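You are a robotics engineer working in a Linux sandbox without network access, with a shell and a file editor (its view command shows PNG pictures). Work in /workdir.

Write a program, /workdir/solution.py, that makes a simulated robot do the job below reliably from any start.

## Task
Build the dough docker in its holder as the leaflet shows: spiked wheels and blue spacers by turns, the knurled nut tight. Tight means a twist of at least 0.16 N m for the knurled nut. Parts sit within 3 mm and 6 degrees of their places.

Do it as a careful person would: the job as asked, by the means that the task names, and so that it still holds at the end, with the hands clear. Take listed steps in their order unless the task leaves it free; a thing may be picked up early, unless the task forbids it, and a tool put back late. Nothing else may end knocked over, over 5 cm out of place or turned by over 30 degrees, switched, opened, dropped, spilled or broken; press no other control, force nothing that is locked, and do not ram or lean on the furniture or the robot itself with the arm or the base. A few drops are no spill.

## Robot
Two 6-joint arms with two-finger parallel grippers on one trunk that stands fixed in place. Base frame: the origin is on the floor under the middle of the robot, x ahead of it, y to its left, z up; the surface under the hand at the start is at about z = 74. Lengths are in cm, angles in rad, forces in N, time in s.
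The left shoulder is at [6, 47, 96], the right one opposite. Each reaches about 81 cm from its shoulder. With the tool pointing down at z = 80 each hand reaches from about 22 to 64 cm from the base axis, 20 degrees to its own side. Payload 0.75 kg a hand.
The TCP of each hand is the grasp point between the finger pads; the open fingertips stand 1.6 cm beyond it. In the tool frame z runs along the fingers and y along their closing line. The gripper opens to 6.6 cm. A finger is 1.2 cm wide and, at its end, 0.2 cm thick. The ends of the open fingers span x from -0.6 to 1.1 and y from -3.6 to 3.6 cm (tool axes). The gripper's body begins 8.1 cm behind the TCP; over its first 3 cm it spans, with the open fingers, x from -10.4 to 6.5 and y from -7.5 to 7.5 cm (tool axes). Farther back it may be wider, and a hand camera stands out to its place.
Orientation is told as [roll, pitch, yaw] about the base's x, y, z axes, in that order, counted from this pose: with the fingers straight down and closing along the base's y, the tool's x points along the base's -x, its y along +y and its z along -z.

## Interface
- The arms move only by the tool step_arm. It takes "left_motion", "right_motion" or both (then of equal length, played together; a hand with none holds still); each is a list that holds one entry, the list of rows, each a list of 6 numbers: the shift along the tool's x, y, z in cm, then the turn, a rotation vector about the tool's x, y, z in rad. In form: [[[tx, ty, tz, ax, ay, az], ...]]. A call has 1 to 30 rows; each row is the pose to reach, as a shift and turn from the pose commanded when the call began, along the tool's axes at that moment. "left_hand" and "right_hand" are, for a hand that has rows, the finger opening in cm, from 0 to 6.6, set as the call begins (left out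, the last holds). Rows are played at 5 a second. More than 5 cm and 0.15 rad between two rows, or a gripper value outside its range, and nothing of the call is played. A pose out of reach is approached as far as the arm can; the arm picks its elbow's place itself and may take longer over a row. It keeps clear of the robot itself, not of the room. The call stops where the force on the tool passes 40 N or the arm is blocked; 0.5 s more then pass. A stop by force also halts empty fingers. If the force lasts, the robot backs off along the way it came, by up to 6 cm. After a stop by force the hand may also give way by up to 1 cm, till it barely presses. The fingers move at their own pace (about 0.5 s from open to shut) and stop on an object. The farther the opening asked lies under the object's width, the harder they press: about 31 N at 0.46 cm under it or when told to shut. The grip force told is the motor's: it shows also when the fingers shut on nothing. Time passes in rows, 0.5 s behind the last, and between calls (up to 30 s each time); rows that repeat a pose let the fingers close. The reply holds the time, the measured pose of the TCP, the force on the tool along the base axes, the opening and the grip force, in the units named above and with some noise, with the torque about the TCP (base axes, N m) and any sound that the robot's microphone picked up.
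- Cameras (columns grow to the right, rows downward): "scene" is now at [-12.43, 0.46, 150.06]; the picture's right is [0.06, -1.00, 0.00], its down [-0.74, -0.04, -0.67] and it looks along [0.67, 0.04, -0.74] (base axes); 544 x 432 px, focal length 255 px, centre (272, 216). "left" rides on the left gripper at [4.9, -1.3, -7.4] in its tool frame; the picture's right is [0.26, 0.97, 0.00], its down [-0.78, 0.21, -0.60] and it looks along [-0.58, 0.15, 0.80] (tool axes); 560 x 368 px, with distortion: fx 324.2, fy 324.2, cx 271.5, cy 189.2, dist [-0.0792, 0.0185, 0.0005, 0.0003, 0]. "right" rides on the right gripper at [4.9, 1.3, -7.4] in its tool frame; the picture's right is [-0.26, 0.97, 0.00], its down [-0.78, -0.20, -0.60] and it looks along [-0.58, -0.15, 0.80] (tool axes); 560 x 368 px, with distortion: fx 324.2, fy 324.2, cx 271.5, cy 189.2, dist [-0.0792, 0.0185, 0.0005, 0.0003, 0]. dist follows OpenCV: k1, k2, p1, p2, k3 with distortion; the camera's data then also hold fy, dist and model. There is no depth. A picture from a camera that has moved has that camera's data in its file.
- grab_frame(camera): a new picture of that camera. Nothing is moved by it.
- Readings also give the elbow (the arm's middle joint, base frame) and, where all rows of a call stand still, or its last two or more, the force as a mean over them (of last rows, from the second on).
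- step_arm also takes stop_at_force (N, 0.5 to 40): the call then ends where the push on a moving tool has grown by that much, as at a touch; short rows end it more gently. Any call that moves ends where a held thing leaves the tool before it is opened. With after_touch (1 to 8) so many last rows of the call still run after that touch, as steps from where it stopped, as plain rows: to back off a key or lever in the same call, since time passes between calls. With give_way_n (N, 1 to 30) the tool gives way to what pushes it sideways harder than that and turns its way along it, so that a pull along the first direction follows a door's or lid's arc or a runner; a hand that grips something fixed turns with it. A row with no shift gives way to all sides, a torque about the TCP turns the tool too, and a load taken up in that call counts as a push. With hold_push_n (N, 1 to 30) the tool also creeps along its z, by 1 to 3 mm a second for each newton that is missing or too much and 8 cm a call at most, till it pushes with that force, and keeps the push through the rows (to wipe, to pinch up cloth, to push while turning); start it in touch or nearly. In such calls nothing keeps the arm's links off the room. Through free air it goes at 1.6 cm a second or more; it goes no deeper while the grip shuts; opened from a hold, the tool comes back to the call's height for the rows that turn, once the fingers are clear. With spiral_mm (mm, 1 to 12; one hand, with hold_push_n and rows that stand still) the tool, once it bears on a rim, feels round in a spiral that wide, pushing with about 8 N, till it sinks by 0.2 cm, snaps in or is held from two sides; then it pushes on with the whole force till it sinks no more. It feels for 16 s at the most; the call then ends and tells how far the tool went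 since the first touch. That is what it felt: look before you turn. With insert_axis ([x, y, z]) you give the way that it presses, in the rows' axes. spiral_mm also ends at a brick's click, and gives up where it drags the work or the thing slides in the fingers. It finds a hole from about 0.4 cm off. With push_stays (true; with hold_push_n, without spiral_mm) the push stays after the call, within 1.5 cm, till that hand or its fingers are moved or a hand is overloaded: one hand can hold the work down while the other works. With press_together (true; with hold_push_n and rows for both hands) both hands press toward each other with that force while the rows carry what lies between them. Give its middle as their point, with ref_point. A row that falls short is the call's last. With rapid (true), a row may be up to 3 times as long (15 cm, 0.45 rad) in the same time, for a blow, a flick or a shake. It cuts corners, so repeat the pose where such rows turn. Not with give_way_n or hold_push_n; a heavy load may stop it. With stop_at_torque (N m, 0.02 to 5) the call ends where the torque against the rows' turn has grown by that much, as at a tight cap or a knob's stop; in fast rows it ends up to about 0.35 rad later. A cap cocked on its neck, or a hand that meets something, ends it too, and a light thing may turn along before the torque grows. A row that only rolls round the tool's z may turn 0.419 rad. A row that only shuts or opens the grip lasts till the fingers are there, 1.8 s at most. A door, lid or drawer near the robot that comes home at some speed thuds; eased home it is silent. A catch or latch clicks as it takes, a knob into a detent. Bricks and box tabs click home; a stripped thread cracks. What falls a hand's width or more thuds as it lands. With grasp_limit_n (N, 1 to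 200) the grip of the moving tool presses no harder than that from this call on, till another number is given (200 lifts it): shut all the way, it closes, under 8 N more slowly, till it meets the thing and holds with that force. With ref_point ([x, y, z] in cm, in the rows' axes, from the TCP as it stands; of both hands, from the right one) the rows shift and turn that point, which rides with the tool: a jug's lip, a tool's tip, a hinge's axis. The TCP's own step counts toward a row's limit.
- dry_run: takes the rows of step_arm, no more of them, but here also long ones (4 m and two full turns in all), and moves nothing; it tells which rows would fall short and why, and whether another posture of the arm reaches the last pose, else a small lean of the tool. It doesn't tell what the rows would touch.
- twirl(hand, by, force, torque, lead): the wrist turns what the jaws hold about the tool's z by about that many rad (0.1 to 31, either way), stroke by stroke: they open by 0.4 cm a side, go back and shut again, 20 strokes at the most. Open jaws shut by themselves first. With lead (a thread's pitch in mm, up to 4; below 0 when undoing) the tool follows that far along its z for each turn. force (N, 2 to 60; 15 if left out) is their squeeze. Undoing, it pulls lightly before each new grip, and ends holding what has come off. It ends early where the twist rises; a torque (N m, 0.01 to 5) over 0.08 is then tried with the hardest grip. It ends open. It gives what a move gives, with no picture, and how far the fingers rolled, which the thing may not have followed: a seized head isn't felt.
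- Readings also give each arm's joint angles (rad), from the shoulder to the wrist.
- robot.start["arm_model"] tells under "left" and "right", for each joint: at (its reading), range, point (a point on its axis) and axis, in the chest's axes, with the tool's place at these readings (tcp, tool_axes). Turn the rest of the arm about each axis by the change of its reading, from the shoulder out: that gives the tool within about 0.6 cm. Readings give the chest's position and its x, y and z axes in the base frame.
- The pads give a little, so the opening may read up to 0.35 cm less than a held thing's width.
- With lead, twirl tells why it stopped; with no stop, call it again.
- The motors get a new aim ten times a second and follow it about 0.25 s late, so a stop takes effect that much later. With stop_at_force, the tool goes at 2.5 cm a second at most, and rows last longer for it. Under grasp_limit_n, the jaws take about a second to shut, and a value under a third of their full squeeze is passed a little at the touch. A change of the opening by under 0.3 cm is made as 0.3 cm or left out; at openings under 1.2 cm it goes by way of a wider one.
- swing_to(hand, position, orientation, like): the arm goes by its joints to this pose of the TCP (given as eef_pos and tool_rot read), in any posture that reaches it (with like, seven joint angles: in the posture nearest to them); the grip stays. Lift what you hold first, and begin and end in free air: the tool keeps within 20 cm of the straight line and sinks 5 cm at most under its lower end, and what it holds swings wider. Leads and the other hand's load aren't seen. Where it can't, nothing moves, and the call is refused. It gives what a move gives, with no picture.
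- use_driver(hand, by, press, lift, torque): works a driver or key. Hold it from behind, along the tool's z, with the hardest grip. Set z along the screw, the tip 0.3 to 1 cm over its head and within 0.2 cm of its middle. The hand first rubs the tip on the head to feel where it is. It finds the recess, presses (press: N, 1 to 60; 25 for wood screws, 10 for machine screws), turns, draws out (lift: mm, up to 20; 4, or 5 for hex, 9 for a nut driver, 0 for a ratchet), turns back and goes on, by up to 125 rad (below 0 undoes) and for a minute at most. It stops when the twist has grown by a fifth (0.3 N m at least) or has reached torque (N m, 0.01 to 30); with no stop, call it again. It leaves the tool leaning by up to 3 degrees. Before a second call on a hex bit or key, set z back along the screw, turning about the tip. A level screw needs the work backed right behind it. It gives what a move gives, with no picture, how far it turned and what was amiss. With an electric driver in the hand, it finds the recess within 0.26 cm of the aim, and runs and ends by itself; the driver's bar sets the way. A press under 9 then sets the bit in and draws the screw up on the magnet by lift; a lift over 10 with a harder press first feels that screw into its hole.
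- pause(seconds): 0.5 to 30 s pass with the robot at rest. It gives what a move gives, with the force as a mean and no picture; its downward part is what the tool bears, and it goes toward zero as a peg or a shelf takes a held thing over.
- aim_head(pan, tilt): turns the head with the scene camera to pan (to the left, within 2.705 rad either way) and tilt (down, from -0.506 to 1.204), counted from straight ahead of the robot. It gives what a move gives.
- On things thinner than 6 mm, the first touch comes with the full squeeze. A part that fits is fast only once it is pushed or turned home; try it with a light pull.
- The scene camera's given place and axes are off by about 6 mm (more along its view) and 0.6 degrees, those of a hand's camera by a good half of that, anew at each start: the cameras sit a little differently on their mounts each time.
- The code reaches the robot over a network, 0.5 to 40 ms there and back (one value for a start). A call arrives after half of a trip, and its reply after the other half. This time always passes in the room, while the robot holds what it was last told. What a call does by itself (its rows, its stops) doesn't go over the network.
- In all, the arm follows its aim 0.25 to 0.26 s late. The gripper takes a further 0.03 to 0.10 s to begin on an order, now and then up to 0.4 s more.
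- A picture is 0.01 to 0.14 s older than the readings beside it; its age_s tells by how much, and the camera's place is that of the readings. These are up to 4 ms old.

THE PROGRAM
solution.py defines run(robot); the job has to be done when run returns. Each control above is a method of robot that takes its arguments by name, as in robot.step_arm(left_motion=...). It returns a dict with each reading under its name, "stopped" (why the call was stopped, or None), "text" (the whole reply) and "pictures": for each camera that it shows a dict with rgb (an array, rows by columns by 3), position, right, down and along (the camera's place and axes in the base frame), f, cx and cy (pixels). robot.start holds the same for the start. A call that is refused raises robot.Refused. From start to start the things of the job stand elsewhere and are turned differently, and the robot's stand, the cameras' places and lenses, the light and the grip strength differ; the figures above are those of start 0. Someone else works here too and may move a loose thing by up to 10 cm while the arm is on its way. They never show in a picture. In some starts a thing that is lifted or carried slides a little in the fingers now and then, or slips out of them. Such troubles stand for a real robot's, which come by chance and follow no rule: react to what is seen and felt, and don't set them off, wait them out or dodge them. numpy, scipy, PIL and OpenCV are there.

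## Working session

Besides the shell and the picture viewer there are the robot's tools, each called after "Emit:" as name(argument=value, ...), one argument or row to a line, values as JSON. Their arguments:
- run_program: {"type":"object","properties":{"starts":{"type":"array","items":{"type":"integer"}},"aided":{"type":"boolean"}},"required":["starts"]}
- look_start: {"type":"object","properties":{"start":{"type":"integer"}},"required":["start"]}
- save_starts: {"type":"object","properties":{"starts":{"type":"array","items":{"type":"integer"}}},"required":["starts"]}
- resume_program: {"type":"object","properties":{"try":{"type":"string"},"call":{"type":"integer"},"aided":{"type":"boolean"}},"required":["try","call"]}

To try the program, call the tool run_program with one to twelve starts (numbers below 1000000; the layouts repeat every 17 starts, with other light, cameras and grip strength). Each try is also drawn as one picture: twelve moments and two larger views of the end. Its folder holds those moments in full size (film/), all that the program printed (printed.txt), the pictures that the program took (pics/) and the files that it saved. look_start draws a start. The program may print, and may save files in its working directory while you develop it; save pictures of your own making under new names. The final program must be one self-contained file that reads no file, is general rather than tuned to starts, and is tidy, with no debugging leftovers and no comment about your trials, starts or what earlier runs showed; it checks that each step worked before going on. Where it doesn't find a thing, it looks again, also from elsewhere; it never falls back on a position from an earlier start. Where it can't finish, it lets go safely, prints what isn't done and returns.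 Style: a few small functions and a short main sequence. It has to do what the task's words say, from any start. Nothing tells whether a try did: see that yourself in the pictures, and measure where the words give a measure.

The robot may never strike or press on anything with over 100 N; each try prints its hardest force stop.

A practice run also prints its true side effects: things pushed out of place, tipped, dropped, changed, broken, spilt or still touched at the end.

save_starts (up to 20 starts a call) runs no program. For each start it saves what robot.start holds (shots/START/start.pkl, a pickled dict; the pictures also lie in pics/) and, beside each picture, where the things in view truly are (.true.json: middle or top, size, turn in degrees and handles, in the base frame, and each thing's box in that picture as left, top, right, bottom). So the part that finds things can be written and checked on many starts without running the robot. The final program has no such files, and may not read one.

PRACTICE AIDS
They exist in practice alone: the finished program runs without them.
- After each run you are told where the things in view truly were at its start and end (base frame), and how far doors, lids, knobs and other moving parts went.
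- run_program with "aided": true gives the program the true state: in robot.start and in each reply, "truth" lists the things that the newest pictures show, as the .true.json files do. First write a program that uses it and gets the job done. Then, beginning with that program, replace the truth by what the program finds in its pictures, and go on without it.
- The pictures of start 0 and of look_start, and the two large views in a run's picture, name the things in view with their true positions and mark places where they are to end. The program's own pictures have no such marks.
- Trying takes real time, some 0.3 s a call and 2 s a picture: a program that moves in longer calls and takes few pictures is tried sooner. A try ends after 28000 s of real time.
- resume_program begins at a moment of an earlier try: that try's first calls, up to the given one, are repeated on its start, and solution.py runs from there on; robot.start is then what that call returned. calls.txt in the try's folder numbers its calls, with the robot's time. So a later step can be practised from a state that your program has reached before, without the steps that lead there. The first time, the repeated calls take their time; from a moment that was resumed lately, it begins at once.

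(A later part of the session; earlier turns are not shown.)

```bash
cd /workdir && cat src/h_pick.py src/i_holder.py src/j_tip.py
```

```text
# ---------------------------------------------------------------- picking up and putting down

PAD_X, HOVER = 0.3, shift(z=-4.5)
LEANS = (0, 0.2, 0.45, 0.65, -0.3)
FAR_LEANS = (0, 0.3, -0.3, 0.6, -0.6, -0.75, -0.9)


def table_grip(point, yaw, lean, pad_x=PAD_X):
    """The tool pose whose pads lie over a point of the table, with the fingertips just clear of it."""
    height = 0.12 + 0.5 * abs(np.sin(lean)) + 0.55 * np.cos(lean)
    return tool(point + (0, 0, height), yaw, lean) @ shift(-pad_x, 0, -1.1)


def righting(kind, held):
    """The lean that has a part in the hand most nearly upright, and by how much that falls short."""
    x, _, z = held[:3, 2] * (1 if kind.name == "nut" else -np.sign(held[2, 2]))
    lean = np.clip(np.arctan2(x, -z), min(FAR_LEANS), max(LEANS))
    return lean, np.arccos(min(1, x * np.sin(lean) - z * np.cos(lean)))


def part_grips(thing, ways):
    """The grips on a round part for some (cost, arm, lean), best those that can set it upright.

    On a wheel each finger lies between two spikes.
    """
    yaws = heading(thing.pose) + (YAWS[1::2] if thing.kind is WHEEL else YAWS)
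    grips = [(cost, arm, table_grip(thing.pose[:3, 3], yaw, lean)) for cost, arm, lean in ways for yaw in yaws]
    return [Option(cost + 20 * righting(thing.kind, inverse(grip) @ thing.pose @ thing.kind.lying)[1], arm,
                   [grip @ HOVER, grip], 2 * thing.kind.radius) for cost, arm, grip in grips]


def withdraw(arm, width):
    """Lets go and backs out along the fingers."""
    arm.let_go(wide(width))
    arm.slide(arm.pose @ HOVER)


def shut_on(arm, width, **options):
    """Squeezes a thing of some width; unless the fingers meet it, the hand backs out again."""
    arm.grip(width - 0.75, **options)
    if arm.squeeze < 15 or arm.opening > width + 0.2:
        withdraw(arm, width)
        raise Unfinished("the fingers did not get hold")


def take(arm, grip, width, feel=1.2):
    for short in (2.8, 1.6):
        arm.slide(grip @ shift(z=-short), wide(width))
    arm.land(grip, feel)
    shut_on(arm, width)


def refit(view, thing):
    """Fits a thing as it was known to lie, else in every other way and leaning; tells whether that succeeded."""
    kinds = RESTS[thing.kind.name]
    alike = [(kind, thing.pose, 0.005) for kind in kinds if kind.height == thing.kind.height]
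    others = [(kind, thing.pose @ turn(z=yaw), 0.1) for kind in kinds if kind.radius for yaw in kind.turns]
    for guesses in (alike, others):
        fits = [(view.seek(kind.solids, pose, [0.6, 0.6, 0.2, tilt, tilt, 0.1], 1.0, (8, 5, 3, 2)), kind)
                for kind, pose, tilt in guesses]
        if good := [(fit.support / kind.least, kind, fit.pose) for fit, kind in fits if fit.support > kind.least]:
            _, thing.kind, thing.pose = max(good, key=lambda entry: entry[0])
            return True
    return False


def measure(bench, arm, thing):
    """Looks at a thing from close by and gives it as it lies now."""
    def distance(other):
        return norm(other.pose[:2, 3] - thing.pose[:2, 3])

    view = bench.look(arm)
    bench.note(view)
    found = min(bench.lying(thing.kind), key=distance, default=None)
    if found and distance(found) < 3:
        if refit(view, found):
            return found
        bench.things.remove(found)
    raise Unfinished(f"the {thing.kind.name} is not where it was")


def easiest(bench, things, grips):
    """Of some things, the one that has the best of all grips(thing), or None."""
    found = [(option.cost, thing) for thing in things if (option := bench.choose(grips(thing), but=[thing]))]
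    return min(found, key=lambda entry: entry[0], default=(0, None))[1]


def pick(bench, thing, grips):
    """Takes a thing up by the best of grips(thing), each a pose to look from and one to grip at.

    Gives the arm that holds it, or None if there is no such grip.
    """
    for _ in range(4):
        option = thing and bench.choose(grips(thing), but=[thing])
        if option is None:
            return None
        arm, kind = option.arm, thing.kind
        bench.travel(arm, option.poses[0], OPEN)
        thing = measure(bench, arm, thing)
        option = bench.choose([one for one in grips(thing) if one.arm is arm and arm.miss(one.poses[0]) < 2.5], [thing])
        if option and thing.kind is kind:
            take(arm, option.poses[1], option.width)
            bench.things.remove(thing)
            pose = inverse(arm.pose) @ lifted(thing.pose, arm.pose[2, 3] - option.poses[1][2, 3])
            arm.held = Thing(UPRIGHT[thing.kind.name], pose @ thing.kind.lying)
            arm.slide(lifted(arm.pose, 5))
            return arm
    raise Unfinished(f"found no good grip on the {thing.kind.name}")


def put_down(bench, arm, toward, avoid=()):
    """Lays what a hand holds on a free spot of the table, well in reach of the arm toward."""
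    kind, held = arm.held.kind, arm.held.pose
    spots = GRID[::12, ::12].reshape(-1, 2)
    obstacles = bench.obstacles() + [footprint(thing)[0] for thing in avoid]
    room = np.min([gap(obstacle, spots) for obstacle in obstacles] + [bench.room[cell(spots)] - 4], axis=0)
    free = np.minimum(room, bench.inside(spots)) > (kind.radius or 8) + 3
    costs = 0.3 * np.maximum(norm(spots - toward.shoulder[:2], axis=1) - 52, 0) + 0.05 * norm(spots - arm.pose[:2, 3], axis=1)
    costs += 0.5 * np.maximum(29 - spots[:, 0], 0)
    rests = ([table_grip(np.zeros(3), 0, righting(kind, held)[0])] if kind.radius else
             [lying @ inverse(held) for lying in [frame.lying for frame in LYING_FRAMES] + [shift(-8, 0, -FOOT)]])
    poses = [(cost, on_table(*spot, yaw) @ rest)
             for cost, spot in zip(costs[free], spots[free]) for yaw in YAWS[::2] for rest in rests]
    option = bench.choose([Option(cost, arm, [lifted(pose, 5), lifted(pose, 2)]) for cost, pose in poses if pose[2, 2] < -0.6])
    if option is None:
        raise Unfinished(f"no free spot for the {kind.name}")
    bench.travel(arm, option.poses[0])
    arm.land(lifted(option.poses[0], -4.9))
    place = arm.pose @ held
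    withdraw(arm, arm.opening)
    if kind is FRAME:
        kind = max(LYING_FRAMES, key=lambda frame: (place @ inverse(frame.lying))[2, 2])
    elif kind is NUT and abs(place[2, 2]) < 0.4:
        kind = NUT_ON_RIM
    place = place @ inverse(kind.lying)
    bench.things.append(Thing(kind, on_table(*place[:2, 3], heading(place))))


def move_part(bench, things, toward=None, avoid=()):
    """Carries one of some round parts to a better spot, with whichever hand can."""
    def grips(thing):
        return part_grips(thing, [(abs(lean), arm, lean) for arm in bench.arms if not arm.held for lean in FAR_LEANS])

    arm = pick(bench, easiest(bench, things, grips), grips)
    if arm is None:
        raise Unfinished("no part is to be had that is needed now")
    put_down(bench, arm, toward or arm, avoid)


# ---------------------------------------------------------------- bringing the holder in reach

# The tool's poses, in the frame's axes, for holding the axle's top with the closing line along the handle.
# They lean such that the hand's camera sees the frame's foot.
TOP_GRIPS = [tool((0, 0, -2.3), yaw, 0.2) @ shift(-PAD_X, 0, -0.3) for yaw in (np.pi / 2, -np.pi / 2)]


def straight_down(arm, point, roll=0.0):
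    """The tool pose that points down at a point with the last joint at roll."""
    way = point - arm.shoulder
    pose = tool(point, np.arctan2(way[1], way[0]) + np.pi)
    return pose @ turn(z=roll - arm.joints_for(pose)[5])


def top_grips(bench, arm, seat, spare=1.0):
    """The grips by which an arm can set the frame on a seat, with the back of the hand clear of the leaflet."""
    return [grip for grip in TOP_GRIPS if bench.room[cell(apply(seat @ grip, HAND_BALLS[6, :3]))] > -2
            and arm.reaches(seat @ grip, spare) and arm.reaches(lifted(seat @ grip, 5), spare)]


def suits(bench, taker, holder, spare):
    """Whether, with the holder there, one arm can set the frame in and either arm can turn the nut."""
    seat = holder @ SEAT
    return top_grips(bench, taker, seat, spare) and any(
        arm.reaches(straight_down(arm, seat[:3, 3] + (0, 0, 1.8)), spare) for arm in bench.arms)


def trail(holder, way, length):
    """The holder on its way when it is pulled by its ring: it swings round as a trailer of some length does."""
    count, poses = int(norm(way) / 2) + 1, [holder @ SOCKET]
    for _ in range(count):
        front = poses[-1][:3, 3] + way / count
        tail = apply(poses[-1], (length, 0, 0)) - front
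        poses.append(upright(front, np.arctan2(tail[1], tail[0])))
    return [Thing(HOLDER, pose @ inverse(SOCKET)) for pose in poses[1:]]


def plan_pull(bench, taker):
    """The least troublesome pull that makes the holder suit: its way, its sweep, and the things in that."""
    plans, socket = [], (bench.holder.pose @ SOCKET)[:3, 3]
    for way in block(range(-30, 11, 2), range(-24, 25, 2), [0]):
        trails = [trail(bench.holder.pose, way, length) for length in (16, 40)]
        if all(suits(bench, taker, holders[-1].pose, 1.8) for holders in trails):
            sweep = sum(trails, [])
            corners = np.vstack([apply(holder.pose, PLATE) for holder in sweep])
            margin = min(bench.room[cell(corners)].min(), bench.inside(corners).min(), gap(ROBOT_BASE, corners).min() - 2.4)
            blockers = [thing for thing in bench.things if overlaps(thing, sweep, 0.7)]
            shoulders = np.array([arm.shoulder[:2] for arm in bench.arms if norm(socket + way - arm.shoulder) < 69])
            relays = sum(norm(shoulders - thing.pose[:2, 3], axis=1).min() > 66 for thing in bench.things if thing.kind.radius)
            cost = norm(way) + 5 * relays + sum(6 if thing.kind.radius else 40 for thing in blockers) + 20 * max(0, 2 - margin)
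            plans.append((cost, way, sweep, blockers))
    if not plans:
        raise Unfinished("the holder cannot be brought in reach")
    return min(plans, key=lambda plan: plan[0])[1:]


def ring_grips(bench, way):
    """Ways to take the holder by its ring and pull it, best along the closing line."""
    point = (bench.holder.pose @ SOCKET)[:3, 3] + (0, 0, 1.3)
    grips = [(abs(lean) + 2 * abs(np.cos(yaw - np.arctan2(way[1], way[0]))), table_grip(point, yaw, lean))
             for yaw in YAWS for lean in FAR_LEANS]
    return [Option(cost, arm, [grip @ shift(z=-9), grip, shift(*way) @ grip], 2 * RING_RADIUS)
            for cost, grip in grips for arm in bench.free_arms(point)]


def pull(bench, way):
    """Pulls the holder some way by its ring, taking some weight off it, and finds it again."""
    option = bench.choose(ring_grips(bench, way), but=[bench.holder])
    if option is None:
        raise Unfinished("no way to grip the holder")
    arm, (hover, grip, _) = option.arm, option.poses
    bench.travel(arm, hover, OPEN)
    fit = bench.look(arm).seek(HOLDER.solids, bench.holder.pose, [0.6, 0.6, 0.4, 0.01, 0.01, 0.03], 1.0)
    if fit.support < 0.55:
        raise Unfinished("the holder is not where it was")
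    grip = shift(*(fit.pose @ SOCKET - bench.holder.pose @ SOCKET)[:3, 3]) @ grip
    take(arm, grip, option.width)
    start, gone, lead = lifted(arm.pose, 2), 0 * way, 2 * way / norm(way)
    for _ in range(3):
        poses = line(shift(*gone) @ start, shift(*way + lead) @ start, 0.7)
        free = arm.follow([arm.joints_for(pose) for pose in poses], free=False)
        gone = (arm.pose - start)[:3, 3] * (1, 1, 0)
        if not free or norm(way - gone) < 1:
            break
        lead += (way - gone) / max(1, norm(way - gone) / 2)
    if arm.squeeze > 5:
        arm.slide(shift(*gone) @ lifted(start, -2), free=False)
    withdraw(arm, option.width)
    bench.holder = trail(bench.holder.pose, gone, 20)[-1]
    locate_holder(bench)
    calibrate(bench, arm, 1)


def bring_holder(bench, taker):
    """Pulls the holder to where the arms can do their work, first clearing its way."""
    for _ in range(12):
        if suits(bench, taker, bench.holder.pose, 1.25):
            return
        way, sweep, blockers = plan_pull(bench, taker)
        if any(thing.kind.radius for thing in blockers):
            move_part(bench, [thing for thing in blockers if thing.kind.radius], avoid=sweep)
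        else:
            pull(bench, way / np.ceil(norm(way) / 10))
    raise Unfinished("the holder did not come in reach")


# ---------------------------------------------------------------- finding the axle's tip

def beside(arm, pose, tip):
    """Two poses, turned as a given one, in which the camera sees the tip on either side of the fingers."""
    seen = apply(inverse(pose), tip)
    return [arm.eased(pose @ shift(*seen - (x, y * arm.sign, 5.6)), tip) for x, y in ((1.5, 4.7), (0.5, -4.6))]


def tip_rays(view, guess, reach):
    """Where a view shows an even grey disc with edges along the thread's outline: (score, way from the camera)."""
    colour = view.colour * np.float32((1, 4, 1))
    slope = (cv2.Sobel(colour, -1, 1, 0) + 1j * cv2.Sobel(colour, -1, 0, 1)) / 8
    power = (abs(slope) ** 2).sum(2)
    grain = (slope ** 2).sum(2) / (power + 0.012 ** 2)
    layers = np.float32(np.dstack([grain.real, grain.imag, power / (power + 0.012 ** 2), view.colour[..., 2]]))
    steps = np.linspace(-reach, reach, 171)
    points = guess + block(steps, steps, [0])
    pixels = view.project(points)

    def around(pattern):
        return sample(layers, pixels[:, None] + view.project(pattern) - view.project(guess))

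    face = around(guess + np.r_[ring(0.17, 0, 12), ring(0.08, 0, 6)]).mean(1)
    score = -0.45 * face[:, 2] - np.maximum(abs(face[:, 3]) - 0.2, 0)
    for corners in (lathed((0.39, -1.3), (0.39, -0.1), (0.29, 0)), ring(0.29, 0)):
        outline, _, normals = view.outline(guess + corners)
        upper = outline[:, 2] > guess[2] - 1.29
        found = around(outline[upper])
        score += ((found[..., 0] - 1j * found[..., 1]) * (normals[upper] @ (1, 1j)) ** 2).real.mean(1) / 2
    score = np.float32(score * (sample(view.hidden, pixels[None])[0] == 0)).reshape(171, 171)
    peaks = np.flatnonzero((score > 0.15) & (score == cv2.dilate(score, np.ones((15, 15)))))
    return [(score.flat[peak], points[peak] - view.pose[:3, 3]) for peak in peaks]


def find_tip(views, guess, reach):
    """The point near a guess where the rays of two views best meet on the axle's end, and their score."""
    cameras, best = np.array([view.pose[:3, 3] for view in views]), (guess, 0.0)
    for pair in product(*[tip_rays(view, guess, reach) for view in views]):
        scores, rays = map(np.array, zip(*pair))
        lengths = np.linalg.lstsq(rays.T * (1, -1), cameras[1] - cameras[0], rcond=None)[0]
        ends = cameras + lengths[:, None] * rays
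        score = scores.mean() - 0.4 * norm(ends[0] - ends[1]) ** 2 - 0.5 * ((ends[:, 2].mean() - guess[2]) / reach) ** 2
        if score > best[1]:
            best = ends.mean(0), score
    return best


def sight_tip(bench, arm, poses, guess, reach=2.0):
    """Looks at the tip from two poses beside it; gives its place and the last view."""
    bench.travel(arm, poses[0])
    views = [bench.look(arm)]
    arm.slide(poses[1], pitch=3)
    views.append(bench.look(arm))
    tip, score = find_tip(views, guess, reach)
    if score < 0.25:
        raise Unfinished("the axle's tip is not where it should be")
    return tip, views[1]
```

```bash
cd /workdir && cat src/k_frame.py src/l_thread.py src/m_nut.py src/n_main.py; cat dev/harness.py dev/all.py dev/drops.py tools/build.py tools/lib.py
```

```text
# ---------------------------------------------------------------- the frame

HANDLE_WIDTH, AXLE_WIDTH = 2.6, 1.0


def handle_grips(thing, arm):
    """Ways to take the lying frame by the near end of its handle."""
    frame = thing.pose @ thing.kind.lying
    point = np.r_[apply(frame, (9.9, 0, HANDLE_Z))[:2], thing.pose[2, 3]]
    grips = [(abs(lean) + flip, table_grip(point, heading(frame) + flip * np.pi, lean))
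             for lean in (-0.7, -0.5, -0.25, 0, 0.25, 0.5) for flip in (0, 1)]
    return [Option(cost, arm, [grip @ shift(z=-9), grip], HANDLE_WIDTH) for cost, grip in grips]


def hold_out(bench, giver, grips):
    """Turns the frame upright where the other hand can take it by one of the grips."""
    taker, options = bench.other(giver), []
    for point in block((34, 41), (-9, 0, 9), (TABLE + 24, TABLE + 29)):
        for yaw in YAWS:
            for tilt in (0, -0.3, 0.3):
                frame = upright(point, yaw) @ turn(x=tilt)
                pose = frame @ inverse(giver.held.pose)
                if giver.reaches(pose) and any(
                        all(taker.reaches(stop, 1.5) for stop in [frame @ grip] + beside(taker, frame @ grip, point))
                        for grip in grips):
                    options.append(Option(10 * abs(tilt), giver, [pose, pose @ HOVER @ HOVER]))
    option = bench.choose(options)
    if option is None:
        raise Unfinished("no place to hand the frame over")
    bench.travel(giver, option.poses[0])


def hand_over(bench, giver):
    """Passes the frame from the hand that has its handle to the other, which takes the top of its axle."""
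    taker = bench.other(giver)
    grips = top_grips(bench, taker, bench.seat)
    hold_out(bench, giver, grips)
    frame = giver.pose @ giver.held.pose
    option = bench.choose([Option(0, taker, beside(taker, frame @ grip, frame[:3, 3]) + [frame @ grip], AXLE_WIDTH)
                           for grip in grips], [giver.held])
    if option is None:
        raise Unfinished("no way to take the frame by its axle")
    tip, _ = sight_tip(bench, taker, option.poses, frame[:3, 3], 3.5)
    error = shift(*tip - frame[:3, 3])
    taker.slide(error @ option.poses[2] @ HOVER)
    take(taker, error @ option.poses[2], AXLE_WIDTH, 0)
    taker.held = Thing(FRAME, inverse(taker.pose) @ error @ frame)
    withdraw(giver, OPEN)
    giver.slide(giver.pose @ HOVER)


def sight_frame(bench, arm):
    """The poses of the frame in the hand and of its seat, from one picture by that hand."""
    view, pinch = arm.look(), arm.pose @ arm.held.pose @ PINCH
    frame = best_of(view.fit(FRAME_FROM_ABOVE, pinch @ turn(x=tilt) @ turn(z=yaw) @ shift(z=drop),
                             [0.08, 0.25, 0.3, 0.05, 0.012, 0.1], (12, 8, 5, 3, 2))
                    for tilt, yaw, drop in block(np.linspace(-0.24, 0.24, 7), np.linspace(-0.3, 0.3, 5), (0, -0.7)))
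    view.hide(FRAME.solids, frame.pose @ inverse(PINCH), 2)
    view.hide(finger_solids(arm.opening), arm.pose)
    holder = view.seek(HOLDER.solids, bench.holder.pose, [0.5, 0.5, 0.15, 0.01, 0.01, 0.02], 0.8)
    if frame.support < 0.55 or holder.support < 0.6:
        raise Unfinished("the frame is not to be seen over the holder")
    socket = apply(holder.pose @ SOCKET, (0, 0, RING_TOP))
    return (inverse(arm.pose) @ frame.pose @ inverse(PINCH),
            upright(socket, heading(holder.pose)) @ shift(z=-RING_TOP) @ inverse(SOCKET) @ SEAT)


def is_seated(bench, arm):
    """Whether the foot of the frame in a hand is seen to be down in the socket."""
    with suppress(Unfinished):
        held, seat = sight_frame(bench, arm)
        foot = apply(inverse(seat) @ arm.pose @ held, (0, 0, FOOT))
        return norm(foot[:2]) < 1.4 and foot[2] < FOOT + 0.75
    return False


def insert(bench, arm):
    """Sets the frame's foot on the socket's rim at a slant, and sweeps it across till it drops in."""
    def at(along, high, slant=0.0, aside=0.0):
        side = np.sign(apply(inverse(seat), arm.shoulder)[0])
        return seat @ shift(side * along, aside, FOOT + high) @ turn(y=side * slant) @ shift(z=-FOOT) @ inverse(held)

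    held, seat = arm.held.pose, bench.seat
    nearer = (arm.shoulder - seat[:3, 3]) * (1, 1, 0)
    bench.travel(arm, shift(*5 * nearer / norm(nearer)) @ at(0, 10.5))
    for aside in (0, 0, 0.15, -0.15, 0, 0.25, -0.25):
        for _ in range(4):
            held, seat = sight_frame(bench, arm)
            if arm.miss(at(3, 5)) < 0.7:
                break
            arm.slide(at(3, 5))
        for high in (3.6, 2.9, 2.3):
            arm.slide(at(-0.45, high, 0.06, aside))
        for along, high, slant, pitch in ((-0.45, 1, 0.06, 0.7), (0.9, 0.7, 0.06, 0.25), (0, 0.1, 0, 0.25)):
            arm.slide(at(along, high, slant, aside), free=False, pitch=pitch)
        if is_seated(bench, arm):
            return
        arm.slide(at(0, 4), free=False)
        arm.slide(at(3, 5))
    raise Unfinished("the frame's foot did not go into the socket")


def set_frame(bench):
    """Takes the frame up by its handle, hands it over, sets it in the holder and sees that it stands there."""
    if bench.frame_is_out():
        holding = next((arm for arm in bench.arms if arm.held), None)
        if holding and holding.held.kind is not FRAME:
            put_down(bench, holding, holding)
            holding = None
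        if holding:
            giver = holding if holding.opening > 1.5 * AXLE_WIDTH else bench.other(holding)
        else:
            giver = bench.free_arms(bench.lying(FRAME)[0].pose[:3, 3])[0]
        taker = bench.other(giver)
        bring_holder(bench, taker)
        if not (holding or pick(bench, next(iter(bench.lying(FRAME)), None), lambda thing: handle_grips(thing, giver))):
            raise Unfinished("no way to grip the frame")
        if giver.held:
            hand_over(bench, giver)
        insert(bench, taker)
        withdraw(taker, AXLE_WIDTH)
    tip = bench.seat[:3, 3]
    option = bench.choose([Option(0, arm, beside(arm, tool(tip, yaw, 0.4), tip))
                           for arm in bench.arms for yaw in YAWS])
    if option is None:
        raise Unfinished("no arm reaches the axle")
    sight_tip(bench, option.arm, option.poses, tip)
    bench.built.append(FRAME)


# ---------------------------------------------------------------- wheels and spacers

def over_axle(bench, arm, held):
    """The best way to hold a part level at the axle: two poses beside the tip, then on it and down the axle."""
    tip = bench.seat[:3, 3]
    poses = [upright(tip, yaw) @ inverse(held) for yaw in YAWS]
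    return bench.choose([Option(0, arm, beside(arm, pose, tip) + [pose, lifted(pose, -5)]) for pose in poses], [bench.holder])


def fetch(bench, kind):
    """Has a hand hold a part of this kind such that it can put it on the axle; gives that arm."""
    def grips(thing):
        return part_grips(thing, ways if thing.kind is kind else [])

    for arm in bench.arms:
        if arm.held:
            return arm
    ways = [(onward.cost + 2 * abs(lean - 0.4), arm, lean) for arm in bench.arms for lean in LEANS
            if (onward := over_axle(bench, arm, inverse(table_grip(np.zeros(3), 0, lean))))]
    if not ways:
        raise Unfinished("no arm reaches the axle")
    for _ in range(4):
        if arm := pick(bench, easiest(bench, bench.lying(kind), grips), grips):
            return arm
        move_part(bench, bench.lying(kind), min(ways, key=lambda way: way[0])[1])
    raise Unfinished(f"no {kind.name} has come to lie upright and in reach")


def aim_at_tip(bench, arm):
    """Sights the tip and the held part; gives the pose that sets the part on the tip."""
    option = over_axle(bench, arm, arm.held.pose)
    if option is None:
        raise Unfinished(f"no way to hold the {arm.held.kind.name} over the axle")
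    tip, view = sight_tip(bench, arm, option.poses, bench.seat[:3, 3])
    fit = view.seek(arm.held.kind.solids, arm.pose @ arm.held.pose, [0.3] * 3 + [0.03, 0.03, 0.1], 0.4, (16, 10, 6, 3, 2))
    if fit.support < 0.55:
        raise Unfinished(f"the {arm.held.kind.name} is not to be seen in the hand")
    arm.held.pose = inverse(arm.pose) @ fit.pose
    return shift(*tip - (option.poses[2] @ arm.held.pose)[:3, 3]) @ option.poses[2]


def slip_on(bench, arm):
    """Lowers the held part over the tip, trying a little aside if it does not sink; gives the pose at the tip."""
    for aside in np.r_[np.zeros((2, 3)), ring(0.13, 0, 3), -ring(0.13, 0, 3)]:
        goal = shift(*aside) @ aim_at_tip(bench, arm)
        for height in (1.7, 1.0):
            arm.slide(lifted(goal, height), pitch=2.5)
        arm.settle(lifted(goal, 0.4))
        if arm.sink(lifted(goal, -0.7)) < 0.5 and arm.sink(lifted(goal, -1.2)) < 0.95:
            return goal
        arm.slide(lifted(goal, 3))
    raise Unfinished(f"the {arm.held.kind.name} did not go over the tip")


def guide_down(bench, arm, depth):
    """Guides the held part some way down the axle, righting the frame if that leans, and lets it drop."""
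    goal, kind = slip_on(bench, arm), arm.held.kind
    back = bench.way_upright((goal @ arm.held.pose)[:3, 3])
    way = back * (norm(back) > 0.4) - (0, 0, depth)
    for share in (0.55, 1):
        if arm.sink(shift(*share * way) @ goal) > 0.6:
            arm.slide(lifted(goal, 3))
            raise Unfinished(f"the {kind.name} did not slide down the axle")
    arm.let_go(wide(2 * kind.radius))
    arm.slide(lifted(goal, 4))


def tops_stack(bench, kind, height):
    """Whether the top of the stack is seen to be blue for a spacer, and a light face for a wheel."""
    for slant in (0.3, 0.6, 0):
        if view := bench.look_at(apply(bench.seat, (0, 0, height)), 15 - height, slant):
            pixels = view.project(apply(bench.seat, [ring(radius, height) for radius in (0.7, 1.0, 1.3)]))
            light, _, blue = cv2.split(sample(view.colour, pixels))
            is_light = np.median(light[2]) > np.median(view.colour[..., 0]) - 0.2
            if kind is (SPACER if np.mean(blue > 0.4) > 0.12 else is_light and WHEEL):
                return True
    return False


def thread_part(bench):
    """Puts the next part on the axle, unless one has fallen onto it, and sees that it lies on top."""
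    kind = ORDER[len(bench.built)]
    top = COLLAR + sum(part.height for part in bench.built)
    if not (bench.missing()[kind.name] and tops_stack(bench, kind, top + kind.height)):
        guide_down(bench, fetch(bench, kind), min(5, -top - 0.5))
        if not tops_stack(bench, kind, top + kind.height) and search(bench):
            raise Unfinished(f"the {kind.name} is not on the axle")
    bench.built.append(kind)


# ---------------------------------------------------------------- the nut

NUT_WIDTH, STROKE = 2 * NUT.radius, 2.85
NUT_FOOT = -1.05  # under the tip, halfway down the thread
NUT_GRIP = np.array([0, 0, 2.1])  # the TCP over the nut's foot, with the fingertips clear of the top wheel
TIGHT = 0.18  # N m over the twist of the freely running nut


def seat_nut(bench):
    """Sets the nut on the tip, where it stays without the hand."""
    arm = fetch(bench, NUT)
    slip_on(bench, arm)
    arm.sink(arm.pose)
    arm.let_go(wide(NUT_WIDTH))
    arm.slide(lifted(arm.pose, 4))


def across(bench, arm):
    """The angle of the last joint at which the fingers close across the holder."""
    return (arm.joints_for(tool(bench.seat[:3, 3], heading(bench.seat)))[5] + np.pi / 2) % np.pi - np.pi / 2


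def sight_nut(bench, arm, guess, roll):
    """Opens the hand, turns it to roll and finds the nut between the fingers."""
    arm.grip(OPEN)
    arm.roll(roll)
    fit = bench.look(arm).seek(NUT.solids, shift(*guess), [0.4] * 3 + [0.04, 0.04, 0.1], 1.0, (16, 10, 6, 3, 2))
    if fit.support < 0.68 or abs(fit.pose[2, 3] - bench.seat[2, 3] - NUT_FOOT) > 1.1:
        arm.slide(lifted(arm.pose, 4))
        raise Unfinished("the nut is not to be seen on the axle")
    return fit.pose[:3, 3]


def grip_nut(arm, place, roll, within, force):
    arm.settle(straight_down(arm, place + NUT_GRIP, roll), within)
    shut_on(arm, NUT_WIDTH, grasp_limit_n=force)


def straighten(bench, arm, nut, within):
    """Rights the frame, which a twist tilts, by shutting the fingers where the nut belongs; gives the nut's place."""
    for slack in np.linspace(0, 0.1, 6):
        nut = sight_nut(bench, arm, nut, across(bench, arm))
        back = bench.way_upright(nut)
        if norm(back) < within + slack:
            return nut
        grip_nut(arm, nut + back, across(bench, arm), 0.08, 25)
    withdraw(arm, OPEN)
    raise Unfinished("the frame does not stay upright")


def twist_home(arm, running):
    """Twists the gripped nut slowly till the readings show it tight, or it has turned too far for that."""
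    twists = [0, 0]
    for _ in range(24):
        arm.play([arm.aim @ turn(z=0.025)] * 2)
        twists.append(arm.twist - running)
        if np.mean(twists[-3:]) > TIGHT:
            return True
    return False


def screw_down(bench, arm, nut):
    """Turns the nut stroke by stroke till it is stopped, then twists it tight; gives its place."""
    runs = []
    for stroke in range(14):
        nut = sight_nut(bench, arm, nut, -STROKE)
        bench.way_upright(nut)
        grip_nut(arm, nut, -STROKE, 0.2, 25)
        if arm.roll(STROKE, pace=0.2, stop_at_torque=0.12, **({"hold_push_n": 4} if stroke == 0 else {})):
            runs.append(arm.twist)
        else:
            grip_nut(arm, straighten(bench, arm, nut, 0.25), across(bench, arm), 0.15, 200)
            if twist_home(arm, np.median(runs or 0.06)):
                return nut
    withdraw(arm, OPEN)
    raise Unfinished("the nut did not get tight")


def fit_nut(bench):
    """Puts the nut on, unless it is, and tightens it, leaving the frame upright."""
    if bench.lying(NUT) or any(arm.held for arm in bench.arms):
        seat_nut(bench)
    nut = apply(bench.seat, (0, 0, NUT_FOOT))
    option = bench.choose([Option(0, arm, [arm.eased(straight_down(arm, nut + (0, 0, 5.5), across(bench, arm)), nut)]
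                                  + [straight_down(arm, nut + NUT_GRIP, roll) for roll in np.linspace(-2.5, 2.5, 9)], OPEN)
                           for arm in bench.arms], [bench.holder])
    if option is None:
        raise Unfinished("no arm can turn the nut")
    arm = option.arm
    bench.travel(arm, option.poses[0], OPEN)
    nut = sight_nut(bench, arm, nut, across(bench, arm))
    arm.slide(straight_down(arm, nut + NUT_GRIP, across(bench, arm)))
    nut = screw_down(bench, arm, straighten(bench, arm, nut, 0.4))
    straighten(bench, arm, nut, 0.1)
    withdraw(arm, OPEN)


# ---------------------------------------------------------------- the job

def recover(bench, setbacks):
    """Looks over the bench again; after every second setback a held part is laid down, to be gripped anew."""
    bench.shunned += [arm.joints for arm in bench.arms if arm.miss(arm.rest) > 5]
    if bench.holder:
        bench.note(locate_holder(bench))
        calibrate(bench, bench.free_arms(bench.holder.pose[:3, 3])[0], 1)
< truncated lines 328-402 >
...w.fit=fit_logged
_look=Arm.look
def look_logged(s):
    v=_look(s); LOG.append(('look',v.picture['n'],s.side,s.joints.copy(),s.opening,v.pose.copy(),s.pose,{k:x for k,x in v.picture.items() if k!='rgb'},DEV['truth'])); return v
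Arm.look=look_logged
def _shared(): return dict(HOLDER=HOLDER,WHEEL=WHEEL,SPACER=SPACER,NUT=NUT,F0=LYING_FRAMES[0],F1=LYING_FRAMES[1],FRAME=FRAME,S1=RESTS['spacer'][1],N1=RESTS['nut'][1],N2=RESTS['nut'][2])
def freeze(o):
    if isinstance(o,Proxy): return ('@','robot')
    for k,v in _shared().items():
        if o is v: return ('@',k)
    if isinstance(o,tuple) and hasattr(o,'_fields'): return ('@nt',type(o).__name__,[freeze(x) for x in o])
    if isinstance(o,Arm): return ('@',o.side)
    if isinstance(o,Thing): return ('@nt','Thing',[freeze(o.kind),o.pose])
    if isinstance(o,list): return [freeze(x) for x in o]
    return o
def thaw(o,env):
    if isinstance(o,tuple) and len(o) and isinstance(o[0],str) and o[0]=='@': return env[o[1]]
    if isinstance(o,tuple) and len(o) and isinstance(o[0],str) and o[0]=='@nt': return globals()[o[1]](*[thaw(x,env) for x in o[2]])
    if isinstance(o,list): return [thaw(x,env) for x in o]
    return o
def mark(b,label,**extra):
    fz=lambda d:{k:freeze(v) for k,v in d.items() if k!='reply'}
    open(f"cp_{DEV['n']}.bin",'wb').write(zlib.compress(pickle.dumps((DEV['n'],fz(b.__dict__),fz(b.left.__dict__),fz(b.right.__dict__),fz(extra)))))
    say('== mark',label)
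def restore(robot,blob):
    n,B,L,R,extra=pickle.loads(zlib.decompress(blob)); DEV['n']=n
    b=Bench.__new__(Bench); env=dict(_shared(),robot=robot,left=Arm.__new__(Arm),right=Arm.__new__(Arm))
    for o,d in ((b,B),(env['left'],L),(env['right'],R)): o.__dict__.update({k:thaw(v,env) for k,v in d.items()})
    b.left.errors=b.state[:12]; b.right.errors=b.state[12:24]
    if robot is not None and 'left_eef_pos' in robot.start:
        for a in b.arms: a.read(robot.start)
    DEV.update({k:thaw(v,env) for k,v in extra.items()})
    return b
import functools
def trace(name,after=None,before=None,cls=None):
    f=getattr(cls,name) if cls else globals()[name]
    @functools.wraps(f)
    def g(*a,**k):
        if before: say(name,*before(*a,**k))
        r=f(*a,**k)
        if after:
            try: say(' ',name,*after(r,*a,**k))
            except Exception as e: say(' ',name,'trace error',repr(e))
        return r
    setattr(cls,name,g) if cls else globals().__setitem__(name,g)
def tr(name,near=None):
    T=true(name,near)
    if near is not None and len(near)>2: T.sort(key=lambda t:norm(np.array(t['centre'])-near))
    return brief(T[0])[1:] if T else None
def force(arm): return DEV['reply'].get(arm.side+'_contact_force')
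def hp(b): return b.holder.pose[:2,3],round(np.degrees(heading(b.holder.pose)),1),'true',tr('holder')
def sup(k=1):
    best={}
    for e in LOG[::-1]:
        if e[0]=='look': break
        if e[0]=='fit': best[len(e[5])]=max(best.get(len(e[5]),0),round(float(e[8]),2))
    return best
def lean(p): return round(float(np.arccos(-p[2,2])*np.sign(p[2,0])),2)
def traces():
    trace('calibrate',lambda r,b,a,n:(a.side,*hp(b)))
    trace('locate_holder',lambda r,b:hp(b))
    trace('learn_from_holder',lambda r,b,a,v:(r,sup()),cls=Bench)
    trace('search',lambda r,b:(r,dict(Counter(t.kind.name for t in b.things))))
    trace('measure',lambda r,b,a,t:(a.side,'lean',lean(a.pose),r.kind.name,[k is r.kind for k in RESTS[r.kind.name]].index(True),sup(),r.pose[:3,3],'moved',round(norm(r.pose[:2,3]-t.pose[:2,3]),1),'true',tr(r.kind.name,r.pose[:2,3])))
    trace('shut_on',lambda r,a,w,**k:(w,a.opening,DEV['reply'][a.side+'_gripper_force']))
    trace('follow',lambda r,a,*x,**k:(r,a.pose[:3,3],force(a)),cls=Arm) if 0 else 0
    trace('land',lambda r,a,g,*f:((a.pose-g)[:3,3],force(a),[(round(e[4][a.side+'_eef_pos'][2]-DEV['reply'][a.side+'_eef_pos'][2],2),e[4][a.side+'_contact_force'][2]) for e in LOG[-5:-1] if e[0]=='call' and e[2]=='step_arm']),cls=Arm)
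    trace('put_down',lambda r,b,*a:(b.things[-1].pose[:2,3],))
    trace('plan_pull',lambda r,b,t:(r[0],[(x.kind.name,x.pose[:2,3]) for x in r[2]]))
    trace('pull',lambda r,b,w:hp(b),lambda b,w:(w,*hp(b)))
    trace('hand_over',lambda r,b,g:(lean(b.other(g).pose),apply(b.other(g).pose@b.other(g).held.pose,(9.1,0,-8)),tr('frame')))
    trace('find_tip',lambda r,v,g,h:(r[0],'off',r[0]-g,'score',round(float(r[1]),2)))
    trace('sight_frame',lambda r,b,w:(sup(),step_between(r[1]@shift(z=FOOT),w.pose@r[0]@shift(z=FOOT))*(1,1,1,57.3,57.3,57.3),'in hand',step_between(w.held.pose@PINCH,r[0]@PINCH)*(1,1,1,57.3,57.3,57.3),'seat',r[1][:3,3],tr('frame')))
    trace('is_seated',lambda r,b,a:(r,force(a)))
    trace('way_upright',lambda r,b,t:(round(b.asides[-1],2),round(norm(r),2)),cls=Bench)
    trace('settle',lambda r,a,g,*x:(r,(a.pose-g)[:3,3]),cls=Arm)
    trace('aim_at_tip',lambda r,b,a:(a.side,lean(a.pose),sup(),a.held.pose[:3,3],tr(a.held.kind.name,(a.pose@a.held.pose)[:3,3]),tr('frame')))
    trace('tops_stack',lambda r,b,k,h:(r,tr(k.name,apply(b.seat,(0,0,h-.6))),tr('frame')))
    trace('sight_nut',lambda r,b,a,g,h:(sup(),r,tr('nut'),tr('frame')))
    trace('twist_home',lambda r,a,run:(r,run,[e[4][a.side+'_torque'][2] for e in LOG[-26:] if e[0]=='call' and len(e[3].get(a.side+'_motion',[[]])[0])==2]))
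    _roll=Arm.roll
    def roll(a,x,*o,**k):
        r=_roll(a,x,*o,**k)
        if k: say('  stroke',r,round(a.twist,2),round(a.joints[5],2),a.pose[:3,3],force(a),a.opening)
        return r
    Arm.roll=roll
    def marked(name):
        f=globals()[name]
        def g(b,*a): r=f(b,*a); mark(b,name,step=1); return r
        globals()[name]=g
    marked('bring_holder'); marked('hand_over')
    _seat=seat_nut
    def seat(b): _seat(b); mark(b,'seat_nut',step=len(STEPS)-1)
    globals()['seat_nut']=seat
    _sink=Arm.sink
    def sink(a,g):
        r=_sink(a,g)
        if sys._getframe(1).f_code.co_name!='land': say('    sink',round(r,2),(a.pose-g)[:3,3],force(a),tr('frame') if a.held and a.held.kind is FRAME else '')
        return r
    Arm.sink=sink
    _pr=print
    def pr(*a,**k):
        if a and a[0]=='Setback:':
            e=a[1]; say('SETBACK',e,'@','>'.join(f.name for f in traceback.extract_tb(e.__traceback__) if f.name!='g')); DEV['setbacks']=DEV.get('setbacks',0)+1
            if DEV['setbacks']>=DEV.get('limit',12): raise KeyError('too many setbacks')
        else: _pr(*a,**k)
    globals()['print']=pr
def steps(b,first=None,last=99):
    for k,(name,step) in list(enumerate(STEPS))[DEV.get('step',0) if first is None else first:last+1]:
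        attempt(b,step); mark(b,name,step=k+1)
    clear_hands(b)
def run(robot):
    traces(); robot=Proxy(robot); t=time.time()
    try:
        b=restore(robot,base64.b64decode(CHECKPOINT)) if CHECKPOINT else Bench(robot)
        DEV['bench']=b; experiment(b)
    except Exception as e: traceback.print_exc(file=TRACE); builtins.print('ERROR',repr(e))
    say('end; real',round(time.time()-t),'cpu',round(time.process_time())); builtins.print('setbacks',DEV.get('setbacks',0))
    pickle.dump(LOG,open('log.pkl','wb'))
def experiment(b): steps(b)
def experiment(b):
    global righting
    rng=np.random.default_rng(int(abs(b.left.joints.sum())*1e5))
    attempt(b,survey)
    def views(name,count):
        for _ in range(count):
            thing=b.lying(UPRIGHT[name])[0]
            o=b.choose([x._replace(cost=rng.uniform(0,10)) for x in part_grips(thing,[(0,a,l) for a in b.arms for l in (0.45,0.45,0.2,0,0.65,-0.3)])],but=[thing])
            b.travel(o.arm,o.poses[0],OPEN); b.look(o.arm); LOG.append(('hover',DEV['n'],thing.pose)); say('hover',o.arm.side,lean(o.arm.pose),tr(name))
    def tries(f):
        for k in range(3):
            try: return f()
            except Unfinished as e: say('SETBACK',e); recover(b,1)
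    right=righting
    righting=lambda kind,held: right(kind,held@turn(x=np.pi))
    for k in range(2):
        tries(lambda:move_part(b,b.lying(NUT))); say('flipped',k,tr('nut'))
    righting=right
    views('nut',5)
    if b.lying(NUT): b.lying(NUT)[0].kind=NUT_ON_HEAD
    _m=measure
    def m2(b,a,t):
        over=t.kind is NUT_ON_HEAD; r=_m(b,a,t)
        if over: r.kind=NUT_ON_HEAD
        return r
    globals()['measure']=m2
    for k in range(2):
        tries(lambda:move_part(b,b.lying(NUT))); say('righted',k,tr('nut'))
    globals()['measure']=_m
    for kind in (NUT,SPACER,WHEEL,SPACER,WHEEL,SPACER):
        try:
            grips=lambda t: part_grips(t,[(abs(l-.3),a,l) for a in b.arms for l in FAR_LEANS])
            arm=pick(b,easiest(b,b.lying(kind),grips),grips)
            p=apply(b.holder.pose,(rng.uniform(-12,4),rng.uniform(-4,4),rng.uniform(7,15)))
            o=b.choose([Option(0,arm,[tool(p,y,l)],OPEN) for y in YAWS for l in (0,.4,-.4,-.7)])
            if o is None: put_down(b,arm,arm); continue
            b.travel(arm,o.poses[0]); arm.let_go(OPEN); b.look(arm); say('dropped',kind.name,p,tr(kind.name,p[:2]))
            for slant in (0,.5):
                v=b.look_at(b.holder.pose[:3,3],28,slant); LOG.append(('over',DEV['n'],b.holder.pose))
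        except Exception as e: say('SETBACK',repr(e))
    say([brief(t) for t in DEV['truth']])
import sys,glob,base64
src=''.join(open(f).read() for f in sorted(glob.glob('/workdir/src/[a-y]_*.py')))
if len(sys.argv)>1:
    cp=base64.b64encode(open(sys.argv[2],'rb').read()).decode() if len(sys.argv)>2 else ''
    src+=open('/workdir/dev/harness.py').read()+f'\nCHECKPOINT={cp!r}\n'+open(f'/workdir/dev/{sys.argv[1]}.py').read()
compile(src,'solution.py','exec'); open('/workdir/solution.py','w').write(src); print('built',len(src.split('\n')),'lines')
import sys,json,glob,pickle,time; sys.path.insert(0,'/workdir/tools')
exec(''.join(open(f).read() for f in sorted(glob.glob('/workdir/src/[a-y]_*.py'))))
from vis0 import tile
np.set_printoptions(precision=2,suppress=True,linewidth=170)
def load(f):
    pic=json.load(open(f+'.json')); pic['rgb']=cv2.imread(f+'.png')[:,:,::-1].copy(); return View(pic,camera_pose(pic))
def show(v,solids,pose,sc=3,span=2,pad=15,im=None,crop=True):
    if im is None: im=cv2.resize(v.picture['rgb'][:,:,::-1],None,fx=sc,fy=sc,interpolation=cv2.INTER_CUBIC)
    f=v.edges(solids,pose,span)
    if not f: return im
    P,px,n,g=f; u=v.project(P)
    for a,b,k in zip(u,px,g):
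        cv2.circle(im,tuple(map(int,np.round(((a+.5)*sc-.5)*16))),12,(0,0,255) if k and norm(a-b)<1.2 else (0,255,255),-1,cv2.LINE_AA,4)
    if not crop: return im
    lo=np.maximum(u.min(0)-pad,0).astype(int)*sc; hi=(u.max(0)+pad).astype(int)*sc
    return im[lo[1]:hi[1],lo[0]:hi[0]]
class Fake:
    def __init__(s,start): s.start=start
def start(s): return pickle.load(open(f'/workdir/shots/{s}/start.pkl','rb'))
def things(s):
    th={}
    for f in glob.glob(f'/workdir/shots/{s}/pics/*.true.json'):
        for t in json.load(open(f))['things']: th[(t['name'],tuple(t['centre']))]=t
    return list(th.values())
import zlib,os
def log(run): return pickle.load(open(f'/workdir/runs/{run}/log.pkl','rb'))
def looks(run,only=None):
    out={}; L=[e for e in log(run) if e[0]=='look']
    for side in ('left','right'):
        E=[e for e in L if e[2]==side]; F=sorted(glob.glob(f'/workdir/runs/{run}/pics/*_{side}.png'),key=lambda f:int(f.split('/')[-1].split('_')[0]))
        for e,f in zip(E,F[len(F)-len(E):]):
            _,n,side,joints,opening,pose,tcp,pic,truth=e
            if only is not None and n not in only: continue
            v=View(dict(pic,rgb=cv2.imread(f)[:,:,::-1].copy()),pose); v.hide(finger_solids(opening),tcp)
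            v.side,v.joints,v.tcp,v.truth,v.opening,v.n,v.file=side,joints,tcp,truth,opening,n,f; out[n]=v
    return dict(sorted(out.items()))
def label(im,s): 
    im=np.ascontiguousarray(im); cv2.putText(im,str(s),(3,13),0,.45,(0,0,0),3); cv2.putText(im,str(s),(3,13),0,.45,(255,255,255),1); return im
def bundle(views,model,m,msig,poses,spread,spans=(10,6,4,3,2,2),extra=None):
    m0=np.array(m,float); m=m0.copy(); N=len(m); X=np.zeros((len(views),6))
    for span in spans:
        obs=[]
        S=model(m); dS=[model(m+1e-3*e) for e in np.eye(N)]
        C=np.vstack([s.corners for s in S]); dC=np.array([np.vstack([s.corners for s in d])-C for d in dS])/1e-3
        for v,p,x in zip(views,poses,X):
            T=p@moved(x); rows=[]
            for k,s in enumerate(S):
                if s.edge is None: continue
                only=[t if j==k else t._replace(edge=None) for j,t in enumerate(S)]
                f=v.edges(only,T,span)
                if not f: continue
                P,px,n,g=f; P=apply(inverse(T),P[g])
                if not len(P): continue
                # point on segment between two corners
                c=s.corners; off=sum(len(t.corners) for t in S[:k]); loc=apply(inverse(v.pose)@T,c); h=cv2.convexHull((loc[:,:2]/loc[:,2:]*324).astype(np.float32),returnPoints=False)[:,0]; h2=np.roll(h,-1)
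                d=c[h2]-c[h]; t=np.clip(((P[:,None]-c[h])*d).sum(2)/((d*d).sum(1)+1e-12),0,1); e=norm(c[h]+t[...,None]*d-P[:,None],axis=2).argmin(1); t=t[np.arange(len(P)),e][:,None]
                rows.append((P,dC[:,off+h[e]]*(1-t)+dC[:,off+h2[e]]*t,px[g],n[g]))
            obs.append((np.vstack([r[0] for r in rows]),np.concatenate([r[1] for r in rows],1),np.vstack([r[2] for r in rows]),np.vstack([r[3] for r in rows])))
        mm=m.copy()
        def res(z):
            r=[]
            for v,p,x,(P,dP,px,n) in zip(views,poses,z[N:].reshape(-1,6),obs):
                r.append(((v.project(apply(p@moved(x),P+np.tensordot(z[:N]-mm,dP,1)))-px)*n).sum(1))
            return np.concatenate(r)
        z=np.r_[m,X.ravel()]; pr=1/np.r_[msig,np.tile(spread,len(views))]**2; z0=np.r_[m0,X.ravel()*0]
        for it in range(4):
            r=res(z); J=np.array([res(z+1e-5*e)-r for e in np.eye(len(z))])/1e-5; W=J/(1+(r/(span/3))**2)**2
            Cv=inverse(W@J.T+np.diag(pr)); z=z-Cv@(W@r+pr*(z-z0))
        m=z[:N]; X=z[N:].reshape(-1,6); print(span,round(float(np.median(abs(res(z)))),2),m)
    print('sd',np.sqrt(np.diag(Cv))[:N]*.5)
    return m,[p@moved(x) for p,x in zip(poses,X)]
def checkpoint(run,n):
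    if 'restore' not in globals():
        h=open('/workdir/dev/harness.py').read(); exec(h.replace('View.fit=fit_logged','').replace('Arm.look=look_logged','').replace('def run(robot)','def run_(robot)').replace('precision=2','precision=3'),globals())
    return restore(None,open(f'/workdir/runs/{run}/cp_{n}.bin','rb').read())
def close():
    for run,n,t,f,pic,pose,tcp,opening in pickle.load(open('/workdir/v/close.pkl','rb')):
        def view(f=f,pic=pic,pose=pose,tcp=tcp,opening=opening):
            v=View(dict(pic,rgb=cv2.imread(f)[:,:,::-1].copy()),pose); v.hide(finger_solids(opening),tcp); v.tcp=tcp; return v
        yield run,n,t,view
def crop(v,p,r=55,sc=2):
    c=v.project(np.array(p,float)); return cv2.resize(cv2.getRectSubPix(v.picture['rgb'][:,:,::-1].copy(),(2*r,2*r),tuple(map(float,c))),None,fx=sc,fy=sc,interpolation=cv2.INTER_CUBIC)[::-1,::-1]
```

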